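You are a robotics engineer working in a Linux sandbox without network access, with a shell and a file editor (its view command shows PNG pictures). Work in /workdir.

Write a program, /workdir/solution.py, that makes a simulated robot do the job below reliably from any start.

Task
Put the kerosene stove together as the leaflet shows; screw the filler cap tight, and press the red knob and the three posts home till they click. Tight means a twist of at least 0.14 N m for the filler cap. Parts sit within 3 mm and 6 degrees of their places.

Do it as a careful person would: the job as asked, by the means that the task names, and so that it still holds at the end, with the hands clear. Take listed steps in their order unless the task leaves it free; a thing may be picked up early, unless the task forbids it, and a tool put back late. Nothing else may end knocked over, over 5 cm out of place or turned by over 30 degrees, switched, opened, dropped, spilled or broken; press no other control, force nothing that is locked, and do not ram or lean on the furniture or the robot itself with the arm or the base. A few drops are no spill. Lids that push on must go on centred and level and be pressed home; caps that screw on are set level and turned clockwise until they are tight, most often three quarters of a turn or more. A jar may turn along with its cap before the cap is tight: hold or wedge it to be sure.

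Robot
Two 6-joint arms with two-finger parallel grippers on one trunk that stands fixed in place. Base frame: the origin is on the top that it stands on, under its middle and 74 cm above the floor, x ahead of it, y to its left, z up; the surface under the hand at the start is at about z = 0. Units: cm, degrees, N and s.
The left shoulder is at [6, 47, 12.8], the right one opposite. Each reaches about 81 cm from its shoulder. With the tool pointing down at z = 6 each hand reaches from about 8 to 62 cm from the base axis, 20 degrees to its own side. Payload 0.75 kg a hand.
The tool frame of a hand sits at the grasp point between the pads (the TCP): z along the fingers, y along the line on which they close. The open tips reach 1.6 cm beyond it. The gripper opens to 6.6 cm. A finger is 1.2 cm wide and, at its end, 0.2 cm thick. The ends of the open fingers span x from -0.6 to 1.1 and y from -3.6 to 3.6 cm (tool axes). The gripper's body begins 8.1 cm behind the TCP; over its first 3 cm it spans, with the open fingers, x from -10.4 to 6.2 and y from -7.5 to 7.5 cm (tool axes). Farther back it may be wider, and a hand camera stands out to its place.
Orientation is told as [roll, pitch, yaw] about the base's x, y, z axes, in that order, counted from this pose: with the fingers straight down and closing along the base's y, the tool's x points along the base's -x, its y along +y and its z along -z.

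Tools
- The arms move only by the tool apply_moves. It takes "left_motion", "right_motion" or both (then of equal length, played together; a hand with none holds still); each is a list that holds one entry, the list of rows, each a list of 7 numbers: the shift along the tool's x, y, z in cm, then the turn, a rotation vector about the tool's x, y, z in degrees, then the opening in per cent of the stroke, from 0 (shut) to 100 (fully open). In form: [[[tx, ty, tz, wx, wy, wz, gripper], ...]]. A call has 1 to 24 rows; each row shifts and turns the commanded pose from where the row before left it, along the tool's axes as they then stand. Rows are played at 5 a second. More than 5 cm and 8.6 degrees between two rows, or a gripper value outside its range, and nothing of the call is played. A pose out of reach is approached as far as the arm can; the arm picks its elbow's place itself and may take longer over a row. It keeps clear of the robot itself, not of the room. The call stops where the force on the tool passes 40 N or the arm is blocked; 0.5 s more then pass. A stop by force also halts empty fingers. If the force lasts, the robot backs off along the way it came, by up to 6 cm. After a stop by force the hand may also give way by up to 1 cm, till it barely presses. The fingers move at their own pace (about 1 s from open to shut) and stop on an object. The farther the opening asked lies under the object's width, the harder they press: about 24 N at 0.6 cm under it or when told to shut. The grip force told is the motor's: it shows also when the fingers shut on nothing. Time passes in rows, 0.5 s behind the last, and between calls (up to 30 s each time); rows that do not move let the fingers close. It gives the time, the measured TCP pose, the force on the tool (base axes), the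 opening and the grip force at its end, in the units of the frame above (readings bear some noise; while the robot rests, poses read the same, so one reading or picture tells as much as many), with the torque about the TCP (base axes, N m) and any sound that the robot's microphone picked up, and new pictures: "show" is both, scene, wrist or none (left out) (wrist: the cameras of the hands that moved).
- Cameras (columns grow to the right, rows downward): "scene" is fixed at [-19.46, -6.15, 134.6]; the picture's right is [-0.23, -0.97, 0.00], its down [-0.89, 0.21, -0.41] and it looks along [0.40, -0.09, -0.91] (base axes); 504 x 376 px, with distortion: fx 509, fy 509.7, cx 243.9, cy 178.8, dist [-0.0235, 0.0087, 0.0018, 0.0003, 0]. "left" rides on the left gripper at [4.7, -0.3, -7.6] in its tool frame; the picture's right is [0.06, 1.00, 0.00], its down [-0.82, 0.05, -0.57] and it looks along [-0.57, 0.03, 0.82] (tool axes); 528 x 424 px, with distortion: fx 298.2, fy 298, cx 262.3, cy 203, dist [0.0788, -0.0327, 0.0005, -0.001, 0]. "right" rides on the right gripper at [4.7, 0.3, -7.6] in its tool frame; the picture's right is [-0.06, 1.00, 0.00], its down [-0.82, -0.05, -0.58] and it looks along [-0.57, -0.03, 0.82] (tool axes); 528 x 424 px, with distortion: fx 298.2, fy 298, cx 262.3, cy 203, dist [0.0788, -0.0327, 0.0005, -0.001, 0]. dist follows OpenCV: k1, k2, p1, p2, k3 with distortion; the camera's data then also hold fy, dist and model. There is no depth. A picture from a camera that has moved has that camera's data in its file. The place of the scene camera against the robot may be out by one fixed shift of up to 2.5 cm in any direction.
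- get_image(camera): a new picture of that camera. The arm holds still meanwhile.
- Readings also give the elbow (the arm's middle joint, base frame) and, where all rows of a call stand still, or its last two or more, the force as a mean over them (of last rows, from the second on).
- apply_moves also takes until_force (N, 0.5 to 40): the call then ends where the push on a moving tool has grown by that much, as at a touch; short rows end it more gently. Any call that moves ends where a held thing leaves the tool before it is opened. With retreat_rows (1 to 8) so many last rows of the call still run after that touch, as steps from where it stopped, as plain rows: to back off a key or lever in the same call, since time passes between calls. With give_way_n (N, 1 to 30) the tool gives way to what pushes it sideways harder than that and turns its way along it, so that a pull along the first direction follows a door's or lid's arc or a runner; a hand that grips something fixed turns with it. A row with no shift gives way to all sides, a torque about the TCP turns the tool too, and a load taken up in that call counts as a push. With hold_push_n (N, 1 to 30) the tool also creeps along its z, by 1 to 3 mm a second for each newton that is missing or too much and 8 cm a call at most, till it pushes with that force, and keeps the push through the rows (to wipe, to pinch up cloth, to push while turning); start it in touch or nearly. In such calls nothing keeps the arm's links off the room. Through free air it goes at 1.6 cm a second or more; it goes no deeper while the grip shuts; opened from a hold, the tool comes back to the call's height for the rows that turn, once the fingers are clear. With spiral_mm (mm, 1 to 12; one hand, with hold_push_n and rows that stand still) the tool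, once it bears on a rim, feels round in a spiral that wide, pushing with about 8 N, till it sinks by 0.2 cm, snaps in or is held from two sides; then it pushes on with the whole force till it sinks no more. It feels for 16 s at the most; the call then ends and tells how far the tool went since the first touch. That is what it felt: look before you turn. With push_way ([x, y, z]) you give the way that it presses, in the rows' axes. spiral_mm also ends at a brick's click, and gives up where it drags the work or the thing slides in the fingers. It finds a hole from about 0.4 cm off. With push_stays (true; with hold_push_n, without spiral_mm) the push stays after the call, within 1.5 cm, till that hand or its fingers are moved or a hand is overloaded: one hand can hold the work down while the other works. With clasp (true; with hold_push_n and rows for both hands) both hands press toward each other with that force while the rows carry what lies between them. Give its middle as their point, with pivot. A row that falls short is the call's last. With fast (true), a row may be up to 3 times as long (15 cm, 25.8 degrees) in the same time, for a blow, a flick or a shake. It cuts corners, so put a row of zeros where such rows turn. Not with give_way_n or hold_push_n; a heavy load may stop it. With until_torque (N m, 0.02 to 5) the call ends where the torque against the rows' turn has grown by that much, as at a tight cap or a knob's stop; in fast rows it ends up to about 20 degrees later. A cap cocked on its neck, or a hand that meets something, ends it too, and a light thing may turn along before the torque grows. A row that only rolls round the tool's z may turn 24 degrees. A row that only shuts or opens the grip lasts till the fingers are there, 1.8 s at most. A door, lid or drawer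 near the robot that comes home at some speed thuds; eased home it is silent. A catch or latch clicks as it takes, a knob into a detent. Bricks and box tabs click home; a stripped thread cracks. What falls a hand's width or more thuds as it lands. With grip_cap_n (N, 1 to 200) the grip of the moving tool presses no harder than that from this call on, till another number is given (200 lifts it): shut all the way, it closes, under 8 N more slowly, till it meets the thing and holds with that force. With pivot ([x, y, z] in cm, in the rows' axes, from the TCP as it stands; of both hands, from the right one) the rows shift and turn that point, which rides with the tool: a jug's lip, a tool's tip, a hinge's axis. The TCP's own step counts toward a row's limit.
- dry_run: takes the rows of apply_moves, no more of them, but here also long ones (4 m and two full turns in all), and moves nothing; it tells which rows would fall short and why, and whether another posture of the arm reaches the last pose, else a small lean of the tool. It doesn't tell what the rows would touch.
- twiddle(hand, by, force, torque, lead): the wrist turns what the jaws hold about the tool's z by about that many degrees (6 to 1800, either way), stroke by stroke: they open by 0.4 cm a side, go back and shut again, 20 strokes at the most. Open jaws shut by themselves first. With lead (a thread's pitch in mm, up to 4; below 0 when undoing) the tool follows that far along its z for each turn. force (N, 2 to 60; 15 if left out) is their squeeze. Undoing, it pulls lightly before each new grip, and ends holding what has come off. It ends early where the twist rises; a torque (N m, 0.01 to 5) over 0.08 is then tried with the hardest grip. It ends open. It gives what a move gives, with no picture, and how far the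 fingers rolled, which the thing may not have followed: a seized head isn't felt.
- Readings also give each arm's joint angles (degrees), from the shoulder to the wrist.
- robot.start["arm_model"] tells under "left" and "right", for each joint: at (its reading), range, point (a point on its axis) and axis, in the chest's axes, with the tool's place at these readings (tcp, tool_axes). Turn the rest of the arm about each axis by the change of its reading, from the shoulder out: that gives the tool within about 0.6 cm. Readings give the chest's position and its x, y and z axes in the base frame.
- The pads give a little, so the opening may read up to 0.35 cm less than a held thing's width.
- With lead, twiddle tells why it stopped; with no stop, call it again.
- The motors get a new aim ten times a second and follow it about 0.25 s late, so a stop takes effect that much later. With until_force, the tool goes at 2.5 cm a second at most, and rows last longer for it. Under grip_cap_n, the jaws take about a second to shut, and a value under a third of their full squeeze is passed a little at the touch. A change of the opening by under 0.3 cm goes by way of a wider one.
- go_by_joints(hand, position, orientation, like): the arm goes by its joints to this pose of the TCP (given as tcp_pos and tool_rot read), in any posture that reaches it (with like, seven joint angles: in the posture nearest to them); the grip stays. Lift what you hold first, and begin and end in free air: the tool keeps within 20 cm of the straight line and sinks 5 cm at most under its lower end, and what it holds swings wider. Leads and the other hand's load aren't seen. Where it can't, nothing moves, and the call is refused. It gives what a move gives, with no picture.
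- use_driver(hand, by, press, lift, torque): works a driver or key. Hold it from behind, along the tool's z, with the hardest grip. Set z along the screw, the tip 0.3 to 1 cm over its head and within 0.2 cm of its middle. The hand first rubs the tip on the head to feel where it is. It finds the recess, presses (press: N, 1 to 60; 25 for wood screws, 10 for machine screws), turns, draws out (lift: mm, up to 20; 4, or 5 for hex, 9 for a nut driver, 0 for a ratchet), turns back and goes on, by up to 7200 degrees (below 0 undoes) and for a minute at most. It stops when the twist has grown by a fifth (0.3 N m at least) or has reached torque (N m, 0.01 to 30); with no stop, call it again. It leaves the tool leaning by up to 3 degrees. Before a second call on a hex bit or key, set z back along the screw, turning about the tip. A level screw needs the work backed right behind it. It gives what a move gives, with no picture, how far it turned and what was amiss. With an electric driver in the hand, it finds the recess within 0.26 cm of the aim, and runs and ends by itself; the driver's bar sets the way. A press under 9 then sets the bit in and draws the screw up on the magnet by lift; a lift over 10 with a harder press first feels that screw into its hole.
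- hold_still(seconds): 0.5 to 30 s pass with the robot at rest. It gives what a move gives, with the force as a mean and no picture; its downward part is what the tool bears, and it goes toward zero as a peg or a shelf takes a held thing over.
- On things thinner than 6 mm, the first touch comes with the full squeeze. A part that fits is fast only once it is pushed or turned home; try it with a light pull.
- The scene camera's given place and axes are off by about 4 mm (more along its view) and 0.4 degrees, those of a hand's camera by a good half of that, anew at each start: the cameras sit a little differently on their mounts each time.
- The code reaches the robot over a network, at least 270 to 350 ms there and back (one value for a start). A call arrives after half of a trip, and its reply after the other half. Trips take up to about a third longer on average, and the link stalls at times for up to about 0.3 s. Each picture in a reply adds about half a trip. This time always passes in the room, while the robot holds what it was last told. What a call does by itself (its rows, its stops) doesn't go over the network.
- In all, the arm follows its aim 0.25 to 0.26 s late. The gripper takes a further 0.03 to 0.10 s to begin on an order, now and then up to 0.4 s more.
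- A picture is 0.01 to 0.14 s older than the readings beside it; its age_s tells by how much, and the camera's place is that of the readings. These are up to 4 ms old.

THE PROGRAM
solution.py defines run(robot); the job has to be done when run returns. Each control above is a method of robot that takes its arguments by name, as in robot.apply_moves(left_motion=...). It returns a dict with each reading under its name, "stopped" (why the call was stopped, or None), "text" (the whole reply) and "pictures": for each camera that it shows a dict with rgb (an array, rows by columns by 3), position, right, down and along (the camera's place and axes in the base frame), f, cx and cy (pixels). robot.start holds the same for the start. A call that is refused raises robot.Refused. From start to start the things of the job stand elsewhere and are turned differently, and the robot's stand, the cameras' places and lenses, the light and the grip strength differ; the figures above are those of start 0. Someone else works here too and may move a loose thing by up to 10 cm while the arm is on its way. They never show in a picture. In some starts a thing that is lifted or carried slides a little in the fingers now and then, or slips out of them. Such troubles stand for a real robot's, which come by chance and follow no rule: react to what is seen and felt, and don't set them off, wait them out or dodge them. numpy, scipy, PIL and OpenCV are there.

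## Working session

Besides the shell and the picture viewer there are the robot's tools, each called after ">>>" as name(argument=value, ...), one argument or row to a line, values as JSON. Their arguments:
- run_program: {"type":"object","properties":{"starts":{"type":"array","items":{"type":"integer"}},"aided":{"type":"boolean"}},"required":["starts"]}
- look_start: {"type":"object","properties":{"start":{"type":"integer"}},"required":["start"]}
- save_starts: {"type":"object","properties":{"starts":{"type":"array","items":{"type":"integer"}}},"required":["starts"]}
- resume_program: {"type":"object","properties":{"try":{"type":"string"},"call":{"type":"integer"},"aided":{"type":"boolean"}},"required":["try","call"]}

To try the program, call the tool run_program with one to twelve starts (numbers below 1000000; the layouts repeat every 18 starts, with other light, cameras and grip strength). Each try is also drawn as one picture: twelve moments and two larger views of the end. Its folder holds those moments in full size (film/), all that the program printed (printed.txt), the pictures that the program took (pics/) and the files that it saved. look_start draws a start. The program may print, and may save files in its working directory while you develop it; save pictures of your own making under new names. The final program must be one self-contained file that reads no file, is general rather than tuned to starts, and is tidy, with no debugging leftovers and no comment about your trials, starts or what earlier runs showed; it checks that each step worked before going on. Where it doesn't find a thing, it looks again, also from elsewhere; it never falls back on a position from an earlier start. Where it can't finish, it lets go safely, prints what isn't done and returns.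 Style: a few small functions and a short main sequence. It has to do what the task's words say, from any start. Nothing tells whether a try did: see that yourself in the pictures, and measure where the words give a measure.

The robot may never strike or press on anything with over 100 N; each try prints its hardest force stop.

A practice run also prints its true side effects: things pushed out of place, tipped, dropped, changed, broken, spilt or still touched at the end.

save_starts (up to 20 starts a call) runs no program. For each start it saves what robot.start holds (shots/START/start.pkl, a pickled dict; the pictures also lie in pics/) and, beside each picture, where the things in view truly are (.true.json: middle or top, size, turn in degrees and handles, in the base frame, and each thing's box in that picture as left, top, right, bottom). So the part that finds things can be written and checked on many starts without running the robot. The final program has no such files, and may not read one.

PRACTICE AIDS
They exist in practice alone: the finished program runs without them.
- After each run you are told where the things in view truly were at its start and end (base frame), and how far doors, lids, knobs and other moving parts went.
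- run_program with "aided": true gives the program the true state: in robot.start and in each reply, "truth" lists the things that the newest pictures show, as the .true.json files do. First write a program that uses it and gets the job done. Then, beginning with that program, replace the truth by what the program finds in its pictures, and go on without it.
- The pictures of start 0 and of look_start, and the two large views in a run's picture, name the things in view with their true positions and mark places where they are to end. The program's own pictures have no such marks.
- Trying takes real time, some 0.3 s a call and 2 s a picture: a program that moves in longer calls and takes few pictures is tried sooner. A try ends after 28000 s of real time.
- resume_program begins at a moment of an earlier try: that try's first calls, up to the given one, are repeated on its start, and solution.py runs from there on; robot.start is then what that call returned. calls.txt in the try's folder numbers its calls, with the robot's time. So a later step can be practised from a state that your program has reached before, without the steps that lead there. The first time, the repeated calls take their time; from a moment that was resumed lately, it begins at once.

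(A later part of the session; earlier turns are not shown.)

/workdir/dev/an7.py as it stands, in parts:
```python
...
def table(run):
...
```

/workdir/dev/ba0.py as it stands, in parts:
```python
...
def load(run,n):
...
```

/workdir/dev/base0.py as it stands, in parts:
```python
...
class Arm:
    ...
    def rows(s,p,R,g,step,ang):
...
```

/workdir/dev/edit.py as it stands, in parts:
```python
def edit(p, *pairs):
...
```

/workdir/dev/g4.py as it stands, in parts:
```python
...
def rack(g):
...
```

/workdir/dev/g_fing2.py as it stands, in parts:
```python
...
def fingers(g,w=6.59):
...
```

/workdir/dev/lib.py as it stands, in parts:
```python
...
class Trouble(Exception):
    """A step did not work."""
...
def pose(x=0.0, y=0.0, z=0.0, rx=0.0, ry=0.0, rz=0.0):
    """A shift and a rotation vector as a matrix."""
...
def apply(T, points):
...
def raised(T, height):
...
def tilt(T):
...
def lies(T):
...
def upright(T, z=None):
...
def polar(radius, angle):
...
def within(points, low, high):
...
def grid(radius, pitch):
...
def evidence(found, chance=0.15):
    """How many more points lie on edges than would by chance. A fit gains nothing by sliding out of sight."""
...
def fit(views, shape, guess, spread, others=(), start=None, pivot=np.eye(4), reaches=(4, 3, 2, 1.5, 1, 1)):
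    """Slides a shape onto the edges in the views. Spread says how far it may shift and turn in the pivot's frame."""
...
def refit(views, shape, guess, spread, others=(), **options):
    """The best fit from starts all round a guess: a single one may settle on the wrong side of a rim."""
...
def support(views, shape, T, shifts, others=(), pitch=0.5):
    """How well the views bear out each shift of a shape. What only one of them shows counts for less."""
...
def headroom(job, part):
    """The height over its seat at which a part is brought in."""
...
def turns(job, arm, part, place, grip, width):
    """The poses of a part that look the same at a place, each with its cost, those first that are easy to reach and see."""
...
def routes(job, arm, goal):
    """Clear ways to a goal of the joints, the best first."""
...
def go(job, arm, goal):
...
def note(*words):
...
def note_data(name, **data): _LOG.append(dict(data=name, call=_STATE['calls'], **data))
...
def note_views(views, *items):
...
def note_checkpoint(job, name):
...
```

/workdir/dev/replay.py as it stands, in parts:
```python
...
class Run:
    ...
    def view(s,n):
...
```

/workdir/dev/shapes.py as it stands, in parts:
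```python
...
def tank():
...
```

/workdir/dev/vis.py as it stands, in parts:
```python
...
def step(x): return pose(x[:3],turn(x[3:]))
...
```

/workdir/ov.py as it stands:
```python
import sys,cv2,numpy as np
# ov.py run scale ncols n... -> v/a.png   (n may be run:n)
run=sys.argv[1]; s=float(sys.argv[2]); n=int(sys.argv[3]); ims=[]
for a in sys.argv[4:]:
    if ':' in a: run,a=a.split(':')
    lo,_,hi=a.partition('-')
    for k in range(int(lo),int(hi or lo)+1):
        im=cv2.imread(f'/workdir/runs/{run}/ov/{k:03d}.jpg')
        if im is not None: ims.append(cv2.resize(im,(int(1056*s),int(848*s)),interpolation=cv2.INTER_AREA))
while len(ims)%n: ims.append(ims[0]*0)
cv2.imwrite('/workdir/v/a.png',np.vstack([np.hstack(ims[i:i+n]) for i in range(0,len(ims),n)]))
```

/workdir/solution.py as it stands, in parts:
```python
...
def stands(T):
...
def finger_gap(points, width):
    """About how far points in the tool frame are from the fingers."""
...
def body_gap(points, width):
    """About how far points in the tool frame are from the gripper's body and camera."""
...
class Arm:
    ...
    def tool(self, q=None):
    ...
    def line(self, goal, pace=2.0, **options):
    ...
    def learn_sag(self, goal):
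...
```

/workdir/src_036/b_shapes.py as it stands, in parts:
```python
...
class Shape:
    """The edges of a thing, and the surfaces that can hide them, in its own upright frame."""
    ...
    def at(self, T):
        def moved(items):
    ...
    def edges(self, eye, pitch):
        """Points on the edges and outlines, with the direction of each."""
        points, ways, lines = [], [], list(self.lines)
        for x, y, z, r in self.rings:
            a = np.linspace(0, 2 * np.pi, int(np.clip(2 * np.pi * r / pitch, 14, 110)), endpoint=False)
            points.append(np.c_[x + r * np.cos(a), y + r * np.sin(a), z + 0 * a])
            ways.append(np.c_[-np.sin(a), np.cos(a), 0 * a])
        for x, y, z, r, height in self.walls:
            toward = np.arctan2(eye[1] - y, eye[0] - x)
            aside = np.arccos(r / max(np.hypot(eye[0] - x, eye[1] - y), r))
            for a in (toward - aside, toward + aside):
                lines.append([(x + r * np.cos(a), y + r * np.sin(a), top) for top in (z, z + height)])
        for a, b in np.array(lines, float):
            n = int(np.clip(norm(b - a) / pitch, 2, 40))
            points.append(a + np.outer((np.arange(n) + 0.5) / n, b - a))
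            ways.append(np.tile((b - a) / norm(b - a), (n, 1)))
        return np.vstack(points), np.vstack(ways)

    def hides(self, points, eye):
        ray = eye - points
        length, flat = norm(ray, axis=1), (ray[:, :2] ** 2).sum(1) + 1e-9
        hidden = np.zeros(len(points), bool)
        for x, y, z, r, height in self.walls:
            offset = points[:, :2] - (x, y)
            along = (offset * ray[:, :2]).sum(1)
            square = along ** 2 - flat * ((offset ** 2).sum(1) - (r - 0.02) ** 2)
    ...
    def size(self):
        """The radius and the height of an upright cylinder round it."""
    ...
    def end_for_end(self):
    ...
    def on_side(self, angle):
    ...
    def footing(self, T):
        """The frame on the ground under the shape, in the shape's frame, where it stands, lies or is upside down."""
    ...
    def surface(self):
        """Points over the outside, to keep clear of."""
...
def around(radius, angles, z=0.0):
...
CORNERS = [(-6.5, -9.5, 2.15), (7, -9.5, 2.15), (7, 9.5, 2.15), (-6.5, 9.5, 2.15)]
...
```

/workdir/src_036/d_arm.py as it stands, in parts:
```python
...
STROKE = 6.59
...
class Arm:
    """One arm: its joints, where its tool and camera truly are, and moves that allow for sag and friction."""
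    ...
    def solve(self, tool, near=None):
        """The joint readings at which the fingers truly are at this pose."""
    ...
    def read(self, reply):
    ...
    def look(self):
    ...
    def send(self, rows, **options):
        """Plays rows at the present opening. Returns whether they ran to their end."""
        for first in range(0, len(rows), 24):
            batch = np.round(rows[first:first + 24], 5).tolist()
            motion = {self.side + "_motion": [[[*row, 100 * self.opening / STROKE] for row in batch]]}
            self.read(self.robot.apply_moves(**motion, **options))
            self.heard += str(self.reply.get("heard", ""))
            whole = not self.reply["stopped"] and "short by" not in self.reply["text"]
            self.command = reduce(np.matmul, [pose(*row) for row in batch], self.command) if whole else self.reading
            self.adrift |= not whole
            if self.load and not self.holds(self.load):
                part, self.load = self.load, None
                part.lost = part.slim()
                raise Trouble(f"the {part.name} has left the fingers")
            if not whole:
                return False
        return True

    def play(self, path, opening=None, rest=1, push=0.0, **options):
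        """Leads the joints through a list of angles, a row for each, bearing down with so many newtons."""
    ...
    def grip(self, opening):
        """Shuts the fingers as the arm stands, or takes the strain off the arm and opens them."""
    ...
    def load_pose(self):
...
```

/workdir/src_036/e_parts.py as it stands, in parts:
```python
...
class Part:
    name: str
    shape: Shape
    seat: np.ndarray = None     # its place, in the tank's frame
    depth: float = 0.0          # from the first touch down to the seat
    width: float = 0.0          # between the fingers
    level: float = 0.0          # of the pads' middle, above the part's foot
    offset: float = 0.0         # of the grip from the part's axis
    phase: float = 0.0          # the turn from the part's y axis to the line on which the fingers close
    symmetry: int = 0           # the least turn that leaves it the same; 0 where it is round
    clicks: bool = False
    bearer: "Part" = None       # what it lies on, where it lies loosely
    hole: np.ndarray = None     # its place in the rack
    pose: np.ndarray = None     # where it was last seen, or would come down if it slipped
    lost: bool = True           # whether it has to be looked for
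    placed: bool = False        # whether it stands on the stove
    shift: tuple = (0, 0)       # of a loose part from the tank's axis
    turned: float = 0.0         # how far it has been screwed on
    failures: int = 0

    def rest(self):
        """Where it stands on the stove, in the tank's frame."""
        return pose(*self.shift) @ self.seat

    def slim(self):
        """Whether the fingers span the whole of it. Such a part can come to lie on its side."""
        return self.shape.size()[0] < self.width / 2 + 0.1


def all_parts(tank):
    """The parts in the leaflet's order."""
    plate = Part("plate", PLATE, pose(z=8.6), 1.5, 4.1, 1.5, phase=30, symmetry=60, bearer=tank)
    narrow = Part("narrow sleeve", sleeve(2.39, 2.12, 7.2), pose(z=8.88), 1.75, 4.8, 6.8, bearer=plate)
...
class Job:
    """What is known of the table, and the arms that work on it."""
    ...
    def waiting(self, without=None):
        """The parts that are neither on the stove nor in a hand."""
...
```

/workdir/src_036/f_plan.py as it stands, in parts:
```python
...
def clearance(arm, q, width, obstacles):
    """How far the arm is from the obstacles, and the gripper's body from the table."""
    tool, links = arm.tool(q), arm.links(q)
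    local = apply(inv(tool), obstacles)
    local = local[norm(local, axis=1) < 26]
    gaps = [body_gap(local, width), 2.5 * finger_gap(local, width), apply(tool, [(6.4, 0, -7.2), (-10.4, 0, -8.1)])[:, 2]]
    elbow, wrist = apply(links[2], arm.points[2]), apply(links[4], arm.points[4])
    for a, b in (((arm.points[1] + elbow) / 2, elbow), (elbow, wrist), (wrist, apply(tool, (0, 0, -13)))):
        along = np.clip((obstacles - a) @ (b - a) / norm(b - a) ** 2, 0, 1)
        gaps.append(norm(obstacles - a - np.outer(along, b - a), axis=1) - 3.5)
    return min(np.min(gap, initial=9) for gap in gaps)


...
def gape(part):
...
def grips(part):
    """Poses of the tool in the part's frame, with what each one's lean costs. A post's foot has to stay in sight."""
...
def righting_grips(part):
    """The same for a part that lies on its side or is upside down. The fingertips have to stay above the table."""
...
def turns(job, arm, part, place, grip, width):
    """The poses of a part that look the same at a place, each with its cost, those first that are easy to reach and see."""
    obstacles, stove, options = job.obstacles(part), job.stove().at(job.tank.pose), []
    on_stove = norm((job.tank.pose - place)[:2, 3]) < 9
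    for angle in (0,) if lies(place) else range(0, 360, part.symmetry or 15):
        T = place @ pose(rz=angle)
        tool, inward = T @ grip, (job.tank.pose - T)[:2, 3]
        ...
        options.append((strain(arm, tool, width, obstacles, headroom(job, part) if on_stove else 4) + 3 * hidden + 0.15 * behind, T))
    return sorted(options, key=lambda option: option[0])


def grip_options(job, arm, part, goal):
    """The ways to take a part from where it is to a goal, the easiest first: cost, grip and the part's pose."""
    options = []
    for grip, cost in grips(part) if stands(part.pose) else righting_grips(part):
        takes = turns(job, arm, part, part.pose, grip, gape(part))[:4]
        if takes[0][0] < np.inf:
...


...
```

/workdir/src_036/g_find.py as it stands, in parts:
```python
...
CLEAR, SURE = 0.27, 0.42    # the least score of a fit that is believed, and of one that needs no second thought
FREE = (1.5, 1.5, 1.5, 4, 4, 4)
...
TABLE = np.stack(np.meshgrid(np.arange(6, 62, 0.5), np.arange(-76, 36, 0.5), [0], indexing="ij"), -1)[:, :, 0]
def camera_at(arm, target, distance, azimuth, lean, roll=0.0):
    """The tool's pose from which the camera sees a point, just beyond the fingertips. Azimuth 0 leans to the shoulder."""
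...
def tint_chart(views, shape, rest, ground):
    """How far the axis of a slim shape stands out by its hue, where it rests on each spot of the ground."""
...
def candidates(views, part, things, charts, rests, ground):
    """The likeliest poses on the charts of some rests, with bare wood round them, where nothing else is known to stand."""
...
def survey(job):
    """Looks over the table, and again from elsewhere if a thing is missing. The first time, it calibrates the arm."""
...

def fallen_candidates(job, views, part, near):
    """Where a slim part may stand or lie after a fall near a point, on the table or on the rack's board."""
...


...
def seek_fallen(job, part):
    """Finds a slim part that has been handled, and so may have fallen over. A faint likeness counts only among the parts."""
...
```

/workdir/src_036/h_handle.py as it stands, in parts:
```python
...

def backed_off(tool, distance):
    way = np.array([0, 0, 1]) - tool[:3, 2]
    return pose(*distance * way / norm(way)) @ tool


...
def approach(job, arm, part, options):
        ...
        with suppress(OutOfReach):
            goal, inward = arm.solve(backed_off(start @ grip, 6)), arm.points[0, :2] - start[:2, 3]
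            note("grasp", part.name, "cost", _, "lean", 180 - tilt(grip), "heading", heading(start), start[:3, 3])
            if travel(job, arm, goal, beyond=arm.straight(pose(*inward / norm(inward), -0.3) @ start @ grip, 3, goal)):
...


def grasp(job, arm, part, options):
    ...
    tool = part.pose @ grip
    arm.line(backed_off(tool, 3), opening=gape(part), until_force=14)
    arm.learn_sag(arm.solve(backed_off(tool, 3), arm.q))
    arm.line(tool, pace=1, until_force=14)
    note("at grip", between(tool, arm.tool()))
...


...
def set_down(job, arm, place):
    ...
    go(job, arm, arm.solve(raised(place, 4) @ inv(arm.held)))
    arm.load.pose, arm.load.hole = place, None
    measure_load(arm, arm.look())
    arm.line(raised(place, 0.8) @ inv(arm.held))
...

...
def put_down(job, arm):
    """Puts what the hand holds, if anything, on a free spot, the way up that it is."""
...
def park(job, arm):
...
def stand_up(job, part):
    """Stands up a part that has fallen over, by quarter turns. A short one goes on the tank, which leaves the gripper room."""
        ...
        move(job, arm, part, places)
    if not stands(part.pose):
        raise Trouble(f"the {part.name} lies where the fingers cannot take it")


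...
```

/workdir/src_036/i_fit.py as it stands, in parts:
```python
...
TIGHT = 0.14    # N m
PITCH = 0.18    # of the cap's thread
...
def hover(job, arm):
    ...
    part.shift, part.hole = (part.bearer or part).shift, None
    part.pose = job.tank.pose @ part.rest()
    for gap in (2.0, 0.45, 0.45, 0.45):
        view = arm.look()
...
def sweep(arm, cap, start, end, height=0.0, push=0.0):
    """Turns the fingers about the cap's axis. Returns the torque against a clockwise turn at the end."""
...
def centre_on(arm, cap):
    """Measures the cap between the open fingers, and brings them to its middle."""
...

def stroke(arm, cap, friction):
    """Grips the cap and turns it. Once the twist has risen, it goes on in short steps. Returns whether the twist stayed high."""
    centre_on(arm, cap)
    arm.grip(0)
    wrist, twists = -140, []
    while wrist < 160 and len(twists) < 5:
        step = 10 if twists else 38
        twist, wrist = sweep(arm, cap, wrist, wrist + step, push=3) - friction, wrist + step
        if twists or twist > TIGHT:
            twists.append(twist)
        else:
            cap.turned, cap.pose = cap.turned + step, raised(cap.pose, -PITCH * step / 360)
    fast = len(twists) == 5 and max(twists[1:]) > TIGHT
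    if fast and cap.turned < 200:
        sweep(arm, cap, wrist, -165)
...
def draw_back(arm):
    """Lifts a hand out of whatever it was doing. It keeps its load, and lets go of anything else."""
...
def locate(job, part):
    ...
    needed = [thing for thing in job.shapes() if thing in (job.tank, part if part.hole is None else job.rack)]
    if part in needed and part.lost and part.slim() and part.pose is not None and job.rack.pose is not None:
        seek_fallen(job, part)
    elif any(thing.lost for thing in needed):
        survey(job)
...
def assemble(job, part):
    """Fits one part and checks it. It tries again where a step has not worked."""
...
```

```bash
cd /workdir && ls runs/036_start116/ov | sed -n '72,100p' | tr '\n' ' '; python3 ov.py 036_start116 0.5 4 75-86; cp v/a.png v/b.png; grep -n "view" runs/036_start122/log.txt | sed -n '72,82p'; cat dev/replay.py
```

```text
072.jpg 073.jpg 074.jpg 075.jpg 076.jpg 077.jpg 078.jpg 079.jpg 080.jpg 081.jpg 082.jpg 083.jpg 084.jpg 085.jpg 086.jpg 087.jpg 088.jpg 089.jpg 090.jpg 091.jpg 092.jpg 093.jpg 094.jpg 095.jpg 096.jpg 097.jpg 098.jpg 099.jpg 100.jpg 589:[357 738] view 72 check 0.61
594:[360 750] view 73 pre shield 0.45
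608:[373 782] view 74 pre shield 0.11
666:[436 878] view 75 survey
667:[436 878] view 76 survey
668:[436 878] view 77 survey
669:[436 878] view 78 survey
670:[436 878] view 79 survey
671:[436 878] view 80 survey
672:[436 878] view 81 survey
673:[436 878] view 82 survey
# replay.Run(name).view(n) -> View of overlay n (with .items); .job(call) -> Job at last checkpoint before call
import sys,pickle,glob,os; sys.path.insert(0,'/workdir/dev')
import lib
from lib import *
lib.note=lambda *a:None; lib.note_view=lambda *a,**k:None; lib.note_views=lambda *a:None
class Run:
    def __init__(s,name):
        s.dir=f'/workdir/runs/{name}'; s.log=pickle.load(open(s.dir+'/log.pkl','rb'))
        files=[f for f in sorted(glob.glob(s.dir+'/pics/*.png'),key=lambda f:int(os.path.basename(f).split('_')[0])) if not os.path.basename(f).startswith('000')]
        calls=[e for e in s.log if 'r' in e and e['r'].get('pictures')]
        files=files[len(files)-len(calls):]
        s.pics={e['call']:(f,e) for f,e in zip(files,calls)}; s.views={e['n']:e for e in s.log if 'view' in e}
    def view(s,n):
        e=s.views[n]; call=e['call']
        if e['view'] in ('survey','about'):
            call=min(s.pics,key=lambda c:norm(np.subtract(list(s.pics[c][1]['r']['pictures'].values())[0]['position'],e['pose'][:3,3]))+(1e3 if c>call else (call-c)*.002))
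        f,c=s.pics[call]
        v=View(dict(list(c['r']['pictures'].values())[0],rgb=cv2.imread(f)[...,::-1].copy())); v.pose=e['pose']; v.free=np.unpackbits(e['free']).reshape(v.free.shape).astype(bool)
        v.items=e['items']; v.name=e['view']; v.call=call; v.reply=c['r']; return v
    def job(s,call):
        k=max(c for c in (int(os.path.basename(f)[:-4]) for f in glob.glob(s.dir+'/cp/*.pkl')) if c<call)
        return restore(None,f'{s.dir}/cp/{k}.pkl')
def show(ims,n=3,scale=.5):
    ims=[cv2.resize(i,None,fx=scale,fy=scale,interpolation=cv2.INTER_AREA) for i in ims]
    while len(ims)%n: ims.append(ims[0]*0)
    cv2.imwrite('/workdir/v/a.png',np.vstack([np.hstack(ims[i:i+n]) for i in range(0,len(ims),n)]))
```

View /workdir/runs/036_start116/film.png

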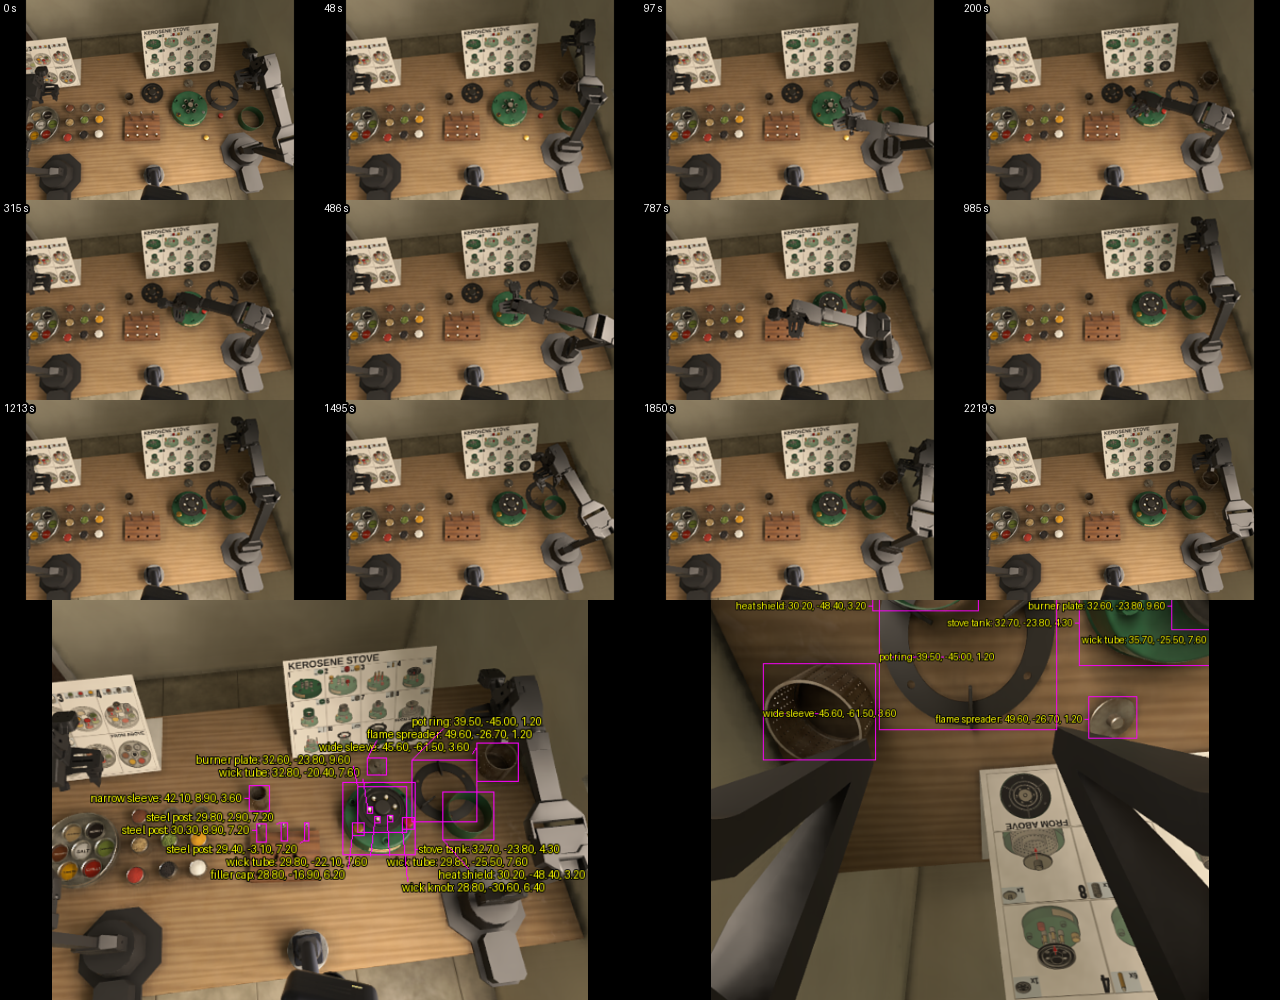

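```bash
cd /workdir && cat dev/x10.py dev/x8.py; python3 - <<'E'
import pickle,glob
L=pickle.load(open(sorted(glob.glob('/workdir/runs/028*/log.pkl'))[0],'rb'))
for e in L:
    if 'r' in e and e['r'].get('truth'):
        T=e['r']['truth']
print(T[:3])
E
grep -B3 -A14 "twist 12 0.18" runs/036_start118/log.txt | cut -c1-180
```

```text
# deliberate drops in the real program: the first carry of chosen parts ends with the fingers opening in mid-air
_bring_over = bring_over; _DROPS = {}
def bring_over(job, arm):
    part = arm.load; k = job.parts.index(part)
    if k in _DROPS:
        row, spin = _DROPS.pop(k)
        seat = turns(job, arm, part, job.tank.pose @ part.seat, inv(arm.held), part.width + 0.7)[0][1]
        path = routes(job, arm, arm.solve(raised(seat, headroom(job, part)) @ inv(arm.held)))[0][:row + 1]
        arm.play(path)
        if spin:
            with suppress(Trouble): travel(job, arm, arm.solve(arm.tool() @ PAD @ pose(ry=spin) @ inv(PAD), arm.q))
        note('DROP', part.name, row, arm.load_pose()[:3, 3], tilt(arm.load_pose()))
        arm.load, part.lost = None, part.slim(); arm.grip(part.width + 1.5)
        raise Trouble('dropped on purpose')
    _bring_over(job, arm)

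def note_truth(arm, part, look=False):
    note('truth', [(t['name'], *t['centre'], t['tilt'], t['yaw']) for t in arm.reply.get('truth') or [] if part.name.strip() in t['name']])

def run(robot):
    job = Job(robot); park(job, job.left); survey(job)
    rng = np.random.default_rng(int(abs(robot.start['right_force'][1]) * 100))
    for k in PLAN:
        part = job.parts[k]; _DROPS[k] = (int(rng.integers(2, 6)), 40) if k < 2 or k == 11 else (int(rng.integers(1, 7)), 0)
        note_checkpoint(job, part.name)
        try:
            if k == 1: part.name = 'cap '
            assemble(job, part); note('DONE', part.name, part.failures)
        except Trouble as trouble:
            note('GAVE UP', part.name, trouble); draw_back(job.right); put_down(job, job.right)
PLAN = (0, 1, 2, 5, 13)
ATTEMPTS = 6

def resumed(robot, tries):
    import glob
    best = None
    for d in tries:
        for e in pickle.load(open(d + '/log.pkl', 'rb')):
            if 'r' in e and 'right_tcp_pos' in e['r']:
                cost = norm(np.subtract(e['r']['right_tcp_pos'], robot.start['right_tcp_pos'])) + abs(e['r']['clock'] - robot.start['clock']) / 3
                if best is None or cost < best[0]: best = cost, d, e['call']
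    cost, d, call = best
    k = max(c for c in (int(os.path.basename(f)[:-4]) for f in glob.glob(d + '/cp/*.pkl')) if c <= call)
    job = restore(robot, f'{d}/cp/{k}.pkl'); note('resumed', d, call, k, cost)
    for arm in (job.right, job.left): arm.read(robot.start); arm.settle()
    return job
[{'name': 'stove tank', 'centre': [33.0, -18.0, 4.3], 'size': [19.7, 19.7, 8.6], 'yaw': -90.0, 'tilt': 0, 'foot_top_z': [0.0, 8.6]}, {'name': 'wick tube', 'centre': [22.0, 16.9, 3.1], 'size': [1.2, 1.2, 5.1], 'yaw': 71.0, 'tilt': 0, 'foot_top_z': [0.5, 5.6]}, {'name': 'wick tube', 'centre': [20.3, 12.1, 3.1], 'size': [1.2, 1.2, 5.1], 'yaw': 71.0, 'tilt': 0, 'foot_top_z': [0.5, 5.6]}]
[154 343]    play 5 miss [ 0.13  0.15  0.27 -0.07  0.23 -0.12] cm [-0.19 -0.17 -0.25] w 2.66 F [-3.7, -5.6, 1.3]
[154 343] twist -26 0.07 [-3.7, -5.6, 1.3] 2.66 [-0.19 -0.17 -0.24]
[155 345]    play 5 miss [ 0.26  0.03  0.44 -0.12  0.05 -0.28] cm [-0.27 -0.14 -0.24] w 2.66 F [-0.4, -1.4, 0.5]
[155 345] twist 12 0.18 [-0.4, -1.4, 0.5] 2.66 [-0.27 -0.15 -0.23]
[156 347]    play 5 miss [ 0.04  0.25  0.1  -0.02 -0.17 -0.55] cm [-0.03 -0.   -0.24] w 2.63 F [1.4, 3.6, 2.0]
[156 347] twist 50 0.07 [1.4, 3.6, 2.0] 2.63 [-0.03 -0.01 -0.24]
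[157 350]    play 5 miss [-0.99  0.19  0.19 -0.47 -0.19 -0.39] cm [ 0.71 -0.54 -0.23] w 2.46 F [4.3, 1.0, 3.4]
[157 350] twist 88 0.01 [4.3, 1.0, 3.4] 2.46 [ 0.71 -0.53 -0.23]
[158 352]   >> apply_moves stopped in row 6 (right hand): the held thing left the tool; the commanded pose is now the measured one
[158 352] TROUBLE the arm was stopped
[159 354]    play 1 miss [-0.12 -0.06 -0.79  0.07  0.71 -0.45] cm [0.17 0.13 0.42] w 0.62 F [-1.2, -3.9, -1.4]
[160 356]    play 5 miss [ 0.01  0.21 -1.19 -0.06  0.35 -0.42] cm [0.27 0.37 0.45] w 0.59 F [0.3, 0.0, -2.4]
[161 358]    play 1 miss [ 0.02 -0.03 -0.79  0.01  0.38 -0.09] cm [0.13 0.22 0.43] w 6.61 F [-0.8, -1.7, -1.0]
[162 359] stove 0.46 783 [-0.16  1.04  0.05 -0.01 -0.01 -0.86]
[162 359] view 32 cap 0.46 783
[162 359] check 0.63 64 [ 0.02 -0.08  0.05  0.18  0.51 -0.  ]
[162 359] view 33 check 0.63
[166 371]    play 42 miss [-0.16  0.44 -0.19  0.13  0.33 -0.12] cm [ 0.05 -0.07 -0.24] w 6.61 F [-2.8, -3.8, 0.3]
```

```bash
cd /workdir && cat > /tmp/e2.py <<'E'
import sys; sys.path.insert(0,'/workdir/dev')
from edit import edit
edit('i_fit.py',
(("def stroke(arm, cap, friction):","    if fast and cap.turned < 200:"),'''def stroke(arm, cap, friction):
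    """Grips the cap and turns it, step by step. Returns whether the twist has risen, and stayed high as the fingers went on."""
    centre_on(arm, cap)
    arm.grip(0)
    high = [False] * 3
    for wrist in range(-125, 165, 15):
        high.append(sweep(arm, cap, wrist - 15, wrist, push=3) > friction + TIGHT)
        fast = high[-4] and any(high[-3:])
        if fast:
            break
        if not any(high):
            cap.turned, cap.pose = cap.turned + 15, raised(cap.pose, -PITCH * 15 / 360)
'''),
("    part.pose = job.tank.pose @ part.rest()\n",""),
("    if part in needed and part.lost and part.slim() and part.pose is not None and job.rack.pose is not None:\n        seek_fallen(job, part)\n",
 "    if part in needed and part.lost and part.pose is not None:\n        seek(job, part)\n"))
edit('h_handle.py',
("    arm.load.pose, arm.load.hole = place, None\n","    arm.load.hole = None\n"))
edit('d_arm.py',
("""                part, self.load = self.load, None
                part.lost = part.slim()
""","""                part, self.load = self.load, None
                part.fall_from(self.load_pose())
"""))
edit('e_parts.py',
("# where it was last seen, or would come down if it slipped","# where it was last seen or held"),
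("    def slim(self):",'''    def fall_from(self, T):
        """Notes where it has left the fingers. Just above its hole, it may well have dropped back in."""
        self.hole = self.hole if norm((T - self.pose)[:2, 3]) < 1.5 else None
        self.pose, self.lost = T, True

    def slim(self):'''))
edit('b_shapes.py',
("        return np.vstack(points)\n\n\ndef rod",'''        return np.vstack(points)

    def cloud(self):
        """Points close together over the edges and the level faces."""
        faces = [(x, y, z, r) for x, y, z, inner, outer in self.discs for r in np.arange(inner, outer, 0.4)]
        return Shape(self.rings + faces, lines=self.lines).edges(None, 0.4)[0]


def rod'''))
edit('g_find.py',
(("def fallen_candidates",""),'''def cells(points):
    """The row and column of the table's spot under each point."""
    return tuple(np.clip(np.rint(2 * (points - TABLE[0, 0])[..., i]).astype(int), 0, TABLE.shape[i] - 1) for i in (0, 1))


def relief(job, part):
    """How high the other things stand at each spot of the table."""
    points, heights = np.vstack([apply(T, shape.cloud()) for shape, T in job.things(part)]), np.zeros(TABLE.shape[:2])
    np.maximum.at(heights, cells(points), points[:, 2])
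    return heights


def leanings(shape, T):
    """A shape at each lean from upright to lying, with its middle over the place of a pose."""
    radius, top = shape.size()
    count = int(1.3 * np.hypot(radius, top / 2)) + 2
    for lean in np.linspace(0, 90, count + 1):
        for way in np.linspace(0, 360, int(4 * count * np.sin(np.radians(lean))) + 1, endpoint=False):
            yield upright(T, 0) @ pose(0, 0, 0, *polar(lean, way)) @ pose(z=-top / 2)


def resting(views, shape, spot, radius, heights):
    """The poses in which a shape could rest near a spot, on the table or on other things, the likeliest first."""
    cloud, options = np.vstack([shape.cloud(), shape.surface()]), []
    for T in leanings(shape, spot):
        shifts = grid(radius, 0.5)
        points = apply(T, cloud[::len(cloud) // 250 + 1]) + shifts[:, None]
        shifts[:, 2] = (heights[cells(points)] - points[..., 2]).max(1)
        scores = support(views, shape, T, shifts, pitch=0.7)
        options.append((scores.max(), pose(*shifts[np.argmax(scores)]) @ T))
    return [T for _, T in sorted(options, key=lambda option: -option[0])]


def look_about(job, part, target):
    """Pictures of a point from up to four sides."""
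    arm, views = job.right, []
    for distance, azimuth, lean in ((24, 0, 0), (24, -60, 20), (24, 60, 20), (24, 0, 25), (30, -25, 45), (30, 25, 45)):
        with suppress(Trouble):
            if len(views) < 4:
                go(job, arm, arm.solve(camera_at(arm, target, distance + part.shape.size()[0], azimuth, lean)))
                views.append(arm.look())
    return views


def examine(job, part, spot, radius):
    """Looks at a spot from several sides. Returns the best fit of a part that stands, leans or lies near it."""
    shape, others, heights = part.shape, job.things(part), relief(job, part)
    target = upright(spot, heights[cells(spot[:3, 3] + grid(2, 0.5))].max())
    views = look_about(job, part, target[:3, 3])
    note_data("examine", part=job.parts.index(part), spot=spot, radius=radius, calls=len(views), poses=[view.pose for view in views], others=others)
    if not views:
        return None
    guesses = resting(views, shape, spot, radius, heights)[:10] + [job.tank.pose @ part.seat]
    fits = [fit(views, shape, T, FREE, others, reaches=(8, 6, 4, 3, 2, 1.5, 1, 1)) for T in guesses]
    found = max(fits, key=evidence).pose
    alike = around(0, range(0, part.symmetry or 1, 10)) + [shape.end_for_end()] * (lies(found) or shape.size()[1] < 2)
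    found = max((refit(views, shape, found @ turn, FREE, others) for turn in alike), key=lambda end: evidence(end, 0.3))
    note_views(views, (shape, found.pose))
    return found


def fallen_candidates(job, views, part, near):
    """Where a part may stand or lie after a fall near a point, on the table or on the rack's board."""
    ground = TABLE + within(apply(inv(job.rack.pose), TABLE), CORNERS[0], CORNERS[2])[..., None] * (0, 0, CORNERS[0][2])
    rests = [np.eye(4)] + [part.shape.on_side(angle) for angle in np.arange(0, 180, min(70 / part.shape.size()[1], 15))]
    odds = within(TABLE, *job.area) / (1 + (norm(TABLE - near, axis=2) / 60) ** 2)
    things = [thing for thing in job.things(part) if thing[1] is not job.rack.pose]
    things += [(other.shape, job.rack.pose @ other.hole) for other in job.waiting(part) if other.hole is not None]
    return candidates(views, part, things, [odds * tint_chart(views, part.shape, rest, ground) for rest in rests], rests, ground)


def likely_spots(job, part):
    """Where to look for a part, and how far round: where it was, and then where a survey suggests."""
    before = part.pose
    yield before, 8
    views = survey(job)
    guesses = [] if part.lost else [part.pose]
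    for guess in guesses + ([] if job.rack.pose is None else fallen_candidates(job, views, part, before[:3, 3])):
        yield guess @ part.shape.footing(guess), 2.5


def seek(job, part):
    """Finds a part that has slipped or been moved. A faint likeness counts only among the other parts."""
    part.pose, best = upright(part.pose, relief(job, part)[cells(part.pose[:3, 3])]), None
    for spot, radius in likely_spots(job, part):
        found = examine(job, part, spot, radius)
        note("examined", spot[:3, 3], found and (apply(found.pose, (0, 0, part.shape.size()[1] / 2)), round(tilt(found.pose)), found.score, found.points))
        note_truth(job.right, part)
        if found and found.score > (CLEAR if within(found.pose[:3, 3], *job.area) else SURE):
            best = max(best or found, found, key=score_of)
            if best.score > SURE:
                break
    part.pose, part.lost = best.pose if best else part.pose, not best
    part.placed = not part.lost and not part.clicks and norm((part.pose - job.tank.pose @ part.seat)[:3, 3]) < 0.3


'''))
E
python3 /tmp/e2.py && cat > dev/x13.py <<'E'

# deliberate drops on the move: the fingers open part of the way through the first carry of chosen parts
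_bring_over, _send = bring_over, Arm.send; _DROPS = {}; _ARMED = []
def bring_over(job, arm):
    part = arm.load; k = job.parts.index(part)
    if k in _DROPS:
        share = _DROPS.pop(k)
        seat = turns(job, arm, part, job.tank.pose @ part.seat, inv(arm.held), part.width + 0.7)[0][1]
        path = routes(job, arm, arm.solve(raised(seat, headroom(job, part)) @ inv(arm.held)))[0]
        path = path[:max(int(share * len(path)), 1) + 1]
        _ARMED.append(share); arm.play(path, rest=0)
    _bring_over(job, arm)
def send(self, rows, **options):
    if not _ARMED: return _send(self, rows, **options)
    share = _ARMED.pop(); part = self.load; cut = max(len(rows) - 20, 0)
    if cut: _send(self, rows[:cut])
    batch = np.round(rows[cut:], 5).tolist(); wide = min(100, 100 * (part.width + 2) / STROKE)
    self.read(self.robot.apply_moves(**{self.side + "_motion": [[[*row, wide if i >= len(batch) - 2 else 0] for i, row in enumerate(batch)]]}))
    self.command, self.adrift, self.load, self.opening = self.reading, True, None, wide * STROKE / 100
    part.fall_from(self.load_pose()); note('DROP', part.name, share, part.pose[:3, 3], tilt(part.pose))
    raise Trouble('dropped on purpose')
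Arm.send = send

def note_truth(arm, part, look=False):
    T = [t for t in arm.reply.get('truth') or [] if part.name.strip() in t['name']]
    note('truth', [(t['name'], *t['centre'], t['tilt'], t['yaw']) for t in T])

def run(robot):
    job = Job(robot); park(job, job.left); survey(job)
    rng = np.random.default_rng(int(abs(robot.start['right_force'][1]) * 100 + abs(robot.start['right_tcp_pos'][0]) * 1000))
    for k in PLAN:
        part = job.parts[k]
        if k in DROPPED: _DROPS[k] = float(rng.uniform(0.15, 1.05))
        note_checkpoint(job, part.name)
        try:
            if k == 1: part.name = 'cap '
            assemble(job, part); note('DONE', part.name, part.failures)
        except Trouble as trouble:
            note('GAVE UP', part.name, trouble); draw_back(job.right); put_down(job, job.right)
            if k == 8: return
PLAN = DROPPED = (8, 9, 10, 11, 12)
ATTEMPTS = 4
E
python3 build.py dev/x13.py && python3 build.py lib && cat > dev/t40.py <<'E'
from replay import *
import time
r=Run('036_start116'); job=r.job(360); part=job.parts[9]
vs=[r.view(n) for n in range(75,86)]
spot=pose(30,-46); vs=sorted(vs,key=lambda v:-v.share(spot[:3,3]+grid(6,1)))[:4]
t=time.time(); H=relief(job,part); G=resting(vs,part.shape,spot,8,H); print(time.time()-t,len(G))
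for T in G[:10]:
    f=fit(vs,part.shape,T,FREE,job.things(part),reaches=(8,6,4,3,2,1.5,1,1)); print(apply(T,(0,0,3)),round(tilt(T)),'->',apply(f.pose,(0,0,3)),round(tilt(f.pose)),round(f.score,2),f.points)
print(time.time()-t)
E
cd dev && python3 t40.py
```

```text
14.97448468208313 282
[ 30.  -48.    3.3] 0 -> [ 30.23 -47.92   3.41] 1 0.49 1236
[ 30.   -47.5    4.21] 9 -> [ 30.22 -47.92   3.44] 1 0.49 1233
[ 30.   -48.     4.09] 9 -> [ 30.2  -47.92   3.42] 1 0.49 1233
[ 30.5  -48.     4.56] 9 -> [ 30.43 -47.91   3.41] 6 0.45 1236
[ 30.   -48.     4.21] 9 -> [ 30.22 -47.93   3.4 ] 1 0.49 1231
[ 30.   -47.5    3.91] 9 -> [ 30.36 -47.85   3.3 ] 4 0.48 1232
[ 30.   -47.5    3.94] 9 -> [ 30.35 -47.85   3.29] 4 0.47 1229
[ 30.5  -48.     4.73] 18 -> [ 30.65 -48.07   3.6 ] 11 0.45 1314
[ 30.5  -48.     4.72] 18 -> [ 30.59 -48.17   3.6 ] 11 0.43 1289
[ 30.5  -48.     4.75] 9 -> [ 30.54 -48.05   3.32] 7 0.44 1212
17.32938027381897
```

```bash
cd /workdir && grep -n "^def " src/g_find.py && tail -25 solution.py && python3 -c "import ast;ast.parse(open('solution.py').read())" && ls runs | tail -3
```

```text
12:def camera_at(arm, target, distance, azimuth, lean, roll=0.0):
19:def adjust(arm, thing, sightings):
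38:def calibrate(job, arm, thing):
61:def chart(views, shape, z=0.0):
70:def tint_chart(views, shape, rest, ground):
77:def peaks(scores, count):
85:def best_spot(scores):
89:def best_fit(views, shape, guesses, radius=0.5, turns=(0,), others=(), spread=AT_REST):
102:def redness(views, points, percentile=50):
108:def candidates(views, part, things, charts, rests, ground):
122:def find(job, views, part, shape):
129:def find_rack(job, views):
143:def look_round(job, arm, offset):
154:def calibrate_on_tank(job, arm, views):
165:def locate_all(job, views):
178:def survey(job):
194:def cells(points):
199:def relief(job, part):
206:def leanings(shape, T):
215:def resting(views, shape, spot, radius, heights):
227:def look_about(job, part, target):
238:def examine(job, part, spot, radius):
255:def fallen_candidates(job, views, part, near):
265:def likely_spots(job, part):
275:def seek(job, part):
    raise Trouble('dropped on purpose')
Arm.send = send

def note_truth(arm, part, look=False):
    T = [t for t in arm.reply.get('truth') or [] if part.name.strip() in t['name']]
    note('truth', [(t['name'], *t['centre'], t['tilt'], t['yaw']) for t in T])

def run(robot):
    job = Job(robot); park(job, job.left); survey(job)
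    rng = np.random.default_rng(int(abs(robot.start['right_force'][1]) * 100 + abs(robot.start['right_tcp_pos'][0]) * 1000))
    for k in PLAN:
        part = job.parts[k]
        if k in DROPPED: _DROPS[k] = float(rng.uniform(0.15, 1.05))
        note_checkpoint(job, part.name)
        try:
            if k == 1: part.name = 'cap '
            assemble(job, part); note('DONE', part.name, part.failures)
        except Trouble as trouble:
            note('GAVE UP', part.name, trouble); draw_back(job.right); put_down(job, job.right)
            if k == 8: return
PLAN = DROPPED = (8, 9, 10, 11, 12)
ATTEMPTS = 4

_main = run
def run(robot): note_run(_main, robot)
036_start125
036_start126
036_start127
```

```bash
cd /workdir && cat > /tmp/e3.py <<'E'
import sys; sys.path.insert(0,'/workdir/dev')
from edit import edit
edit('f_plan.py',
("    gaps = [body_gap(local, width), 2.5 * finger_gap(local, width), apply(tool, [(6.4, 0, -7.2), (-10.4, 0, -8.1)])[:, 2]]\n",
 "    corners = [(6.4, 0, -7.2), (-10.4, 0, -8.1), (0, -6, -8.1), (0, 6, -8.1), (0, -6, -20), (0, 6, -20)]\n"
 "    gaps = [body_gap(local, width), 2.5 * finger_gap(local, width), apply(tool, corners)[:, 2]]\n"),
("    for angle in (0,) if lies(place) else range(0, 360, part.symmetry or 15):","    for angle in (0,) if lies(place) and part.slim() else range(0, 360, part.symmetry or 15):"),
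(("    options = []\n    for grip, cost in grips(part) if stands","    return sorted(options, key=lambda option: option[0])\n\n\ndef in_rows"),
'''    options, ends = [], [part.pose]
    if part.name in ("shield", "wide sleeve") and not stands(part.pose):
        ends.append(part.pose @ part.shape.end_for_end())
    for (grip, cost), end in product(righting_grips(part) if part.toppled() else grips(part), ends):
        takes = turns(job, arm, part, end, grip, gape(part))[:4]
        if takes[0][0] < np.inf:
            put = turns(job, arm, part, goal, grip, part.width + 0.7)[0][0]
            options += [(cost + take + put, grip, start) for take, start in takes if take + put < np.inf]
'''))
edit('e_parts.py',
('''        return self.shape.size()[0] < self.width / 2 + 0.1
''','''        return self.shape.size()[0] < self.width / 2 + 0.1

    def toppled(self):
        """Whether it has to be stood up before the fingers can take it as they should."""
        return self.slim() and not stands(self.pose)
'''),
('"""Whether the fingers span the whole of it. Such a part can come to lie on its side."""','"""Whether the fingers span the whole of it."""'))
edit('h_handle.py',
('''def backed_off(tool, distance):
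    way = np.array([0, 0, 1]) - tool[:3, 2]
''','''def backed_off(tool, distance, frame=np.eye(4)):
    """A pose of the tool drawn back, halfway between along itself and up in a frame."""
    way = frame[:3, 2] - tool[:3, 2]
'''),
("            goal, inward = arm.solve(backed_off(start @ grip, 6)), arm.points[0, :2] - start[:2, 3]\n",
 "            goal = arm.solve(backed_off(start @ grip, 6, np.eye(4) if part.toppled() else start))\n"
 "            inward = arm.points[0, :2] - start[:2, 3]\n"),
("""    arm.line(backed_off(tool, 3), opening=gape(part), until_force=14)
    arm.learn_sag(arm.solve(backed_off(tool, 3), arm.q))
""","""    near = backed_off(tool, 3, np.eye(4) if part.toppled() else part.pose)
    arm.line(near, opening=gape(part), until_force=14)
    arm.learn_sag(arm.solve(near, arm.q))
"""),
("""    if not stands(part.pose):
        stand_up(job, part)
    if not grasp""","""    if part.toppled():
        stand_up(job, part)
    if not grasp"""))
E
python3 /tmp/e3.py && python3 build.py dev/x13.py && python3 -c "import ast;ast.parse(open('solution.py').read())"
```

```text
(no output)
```

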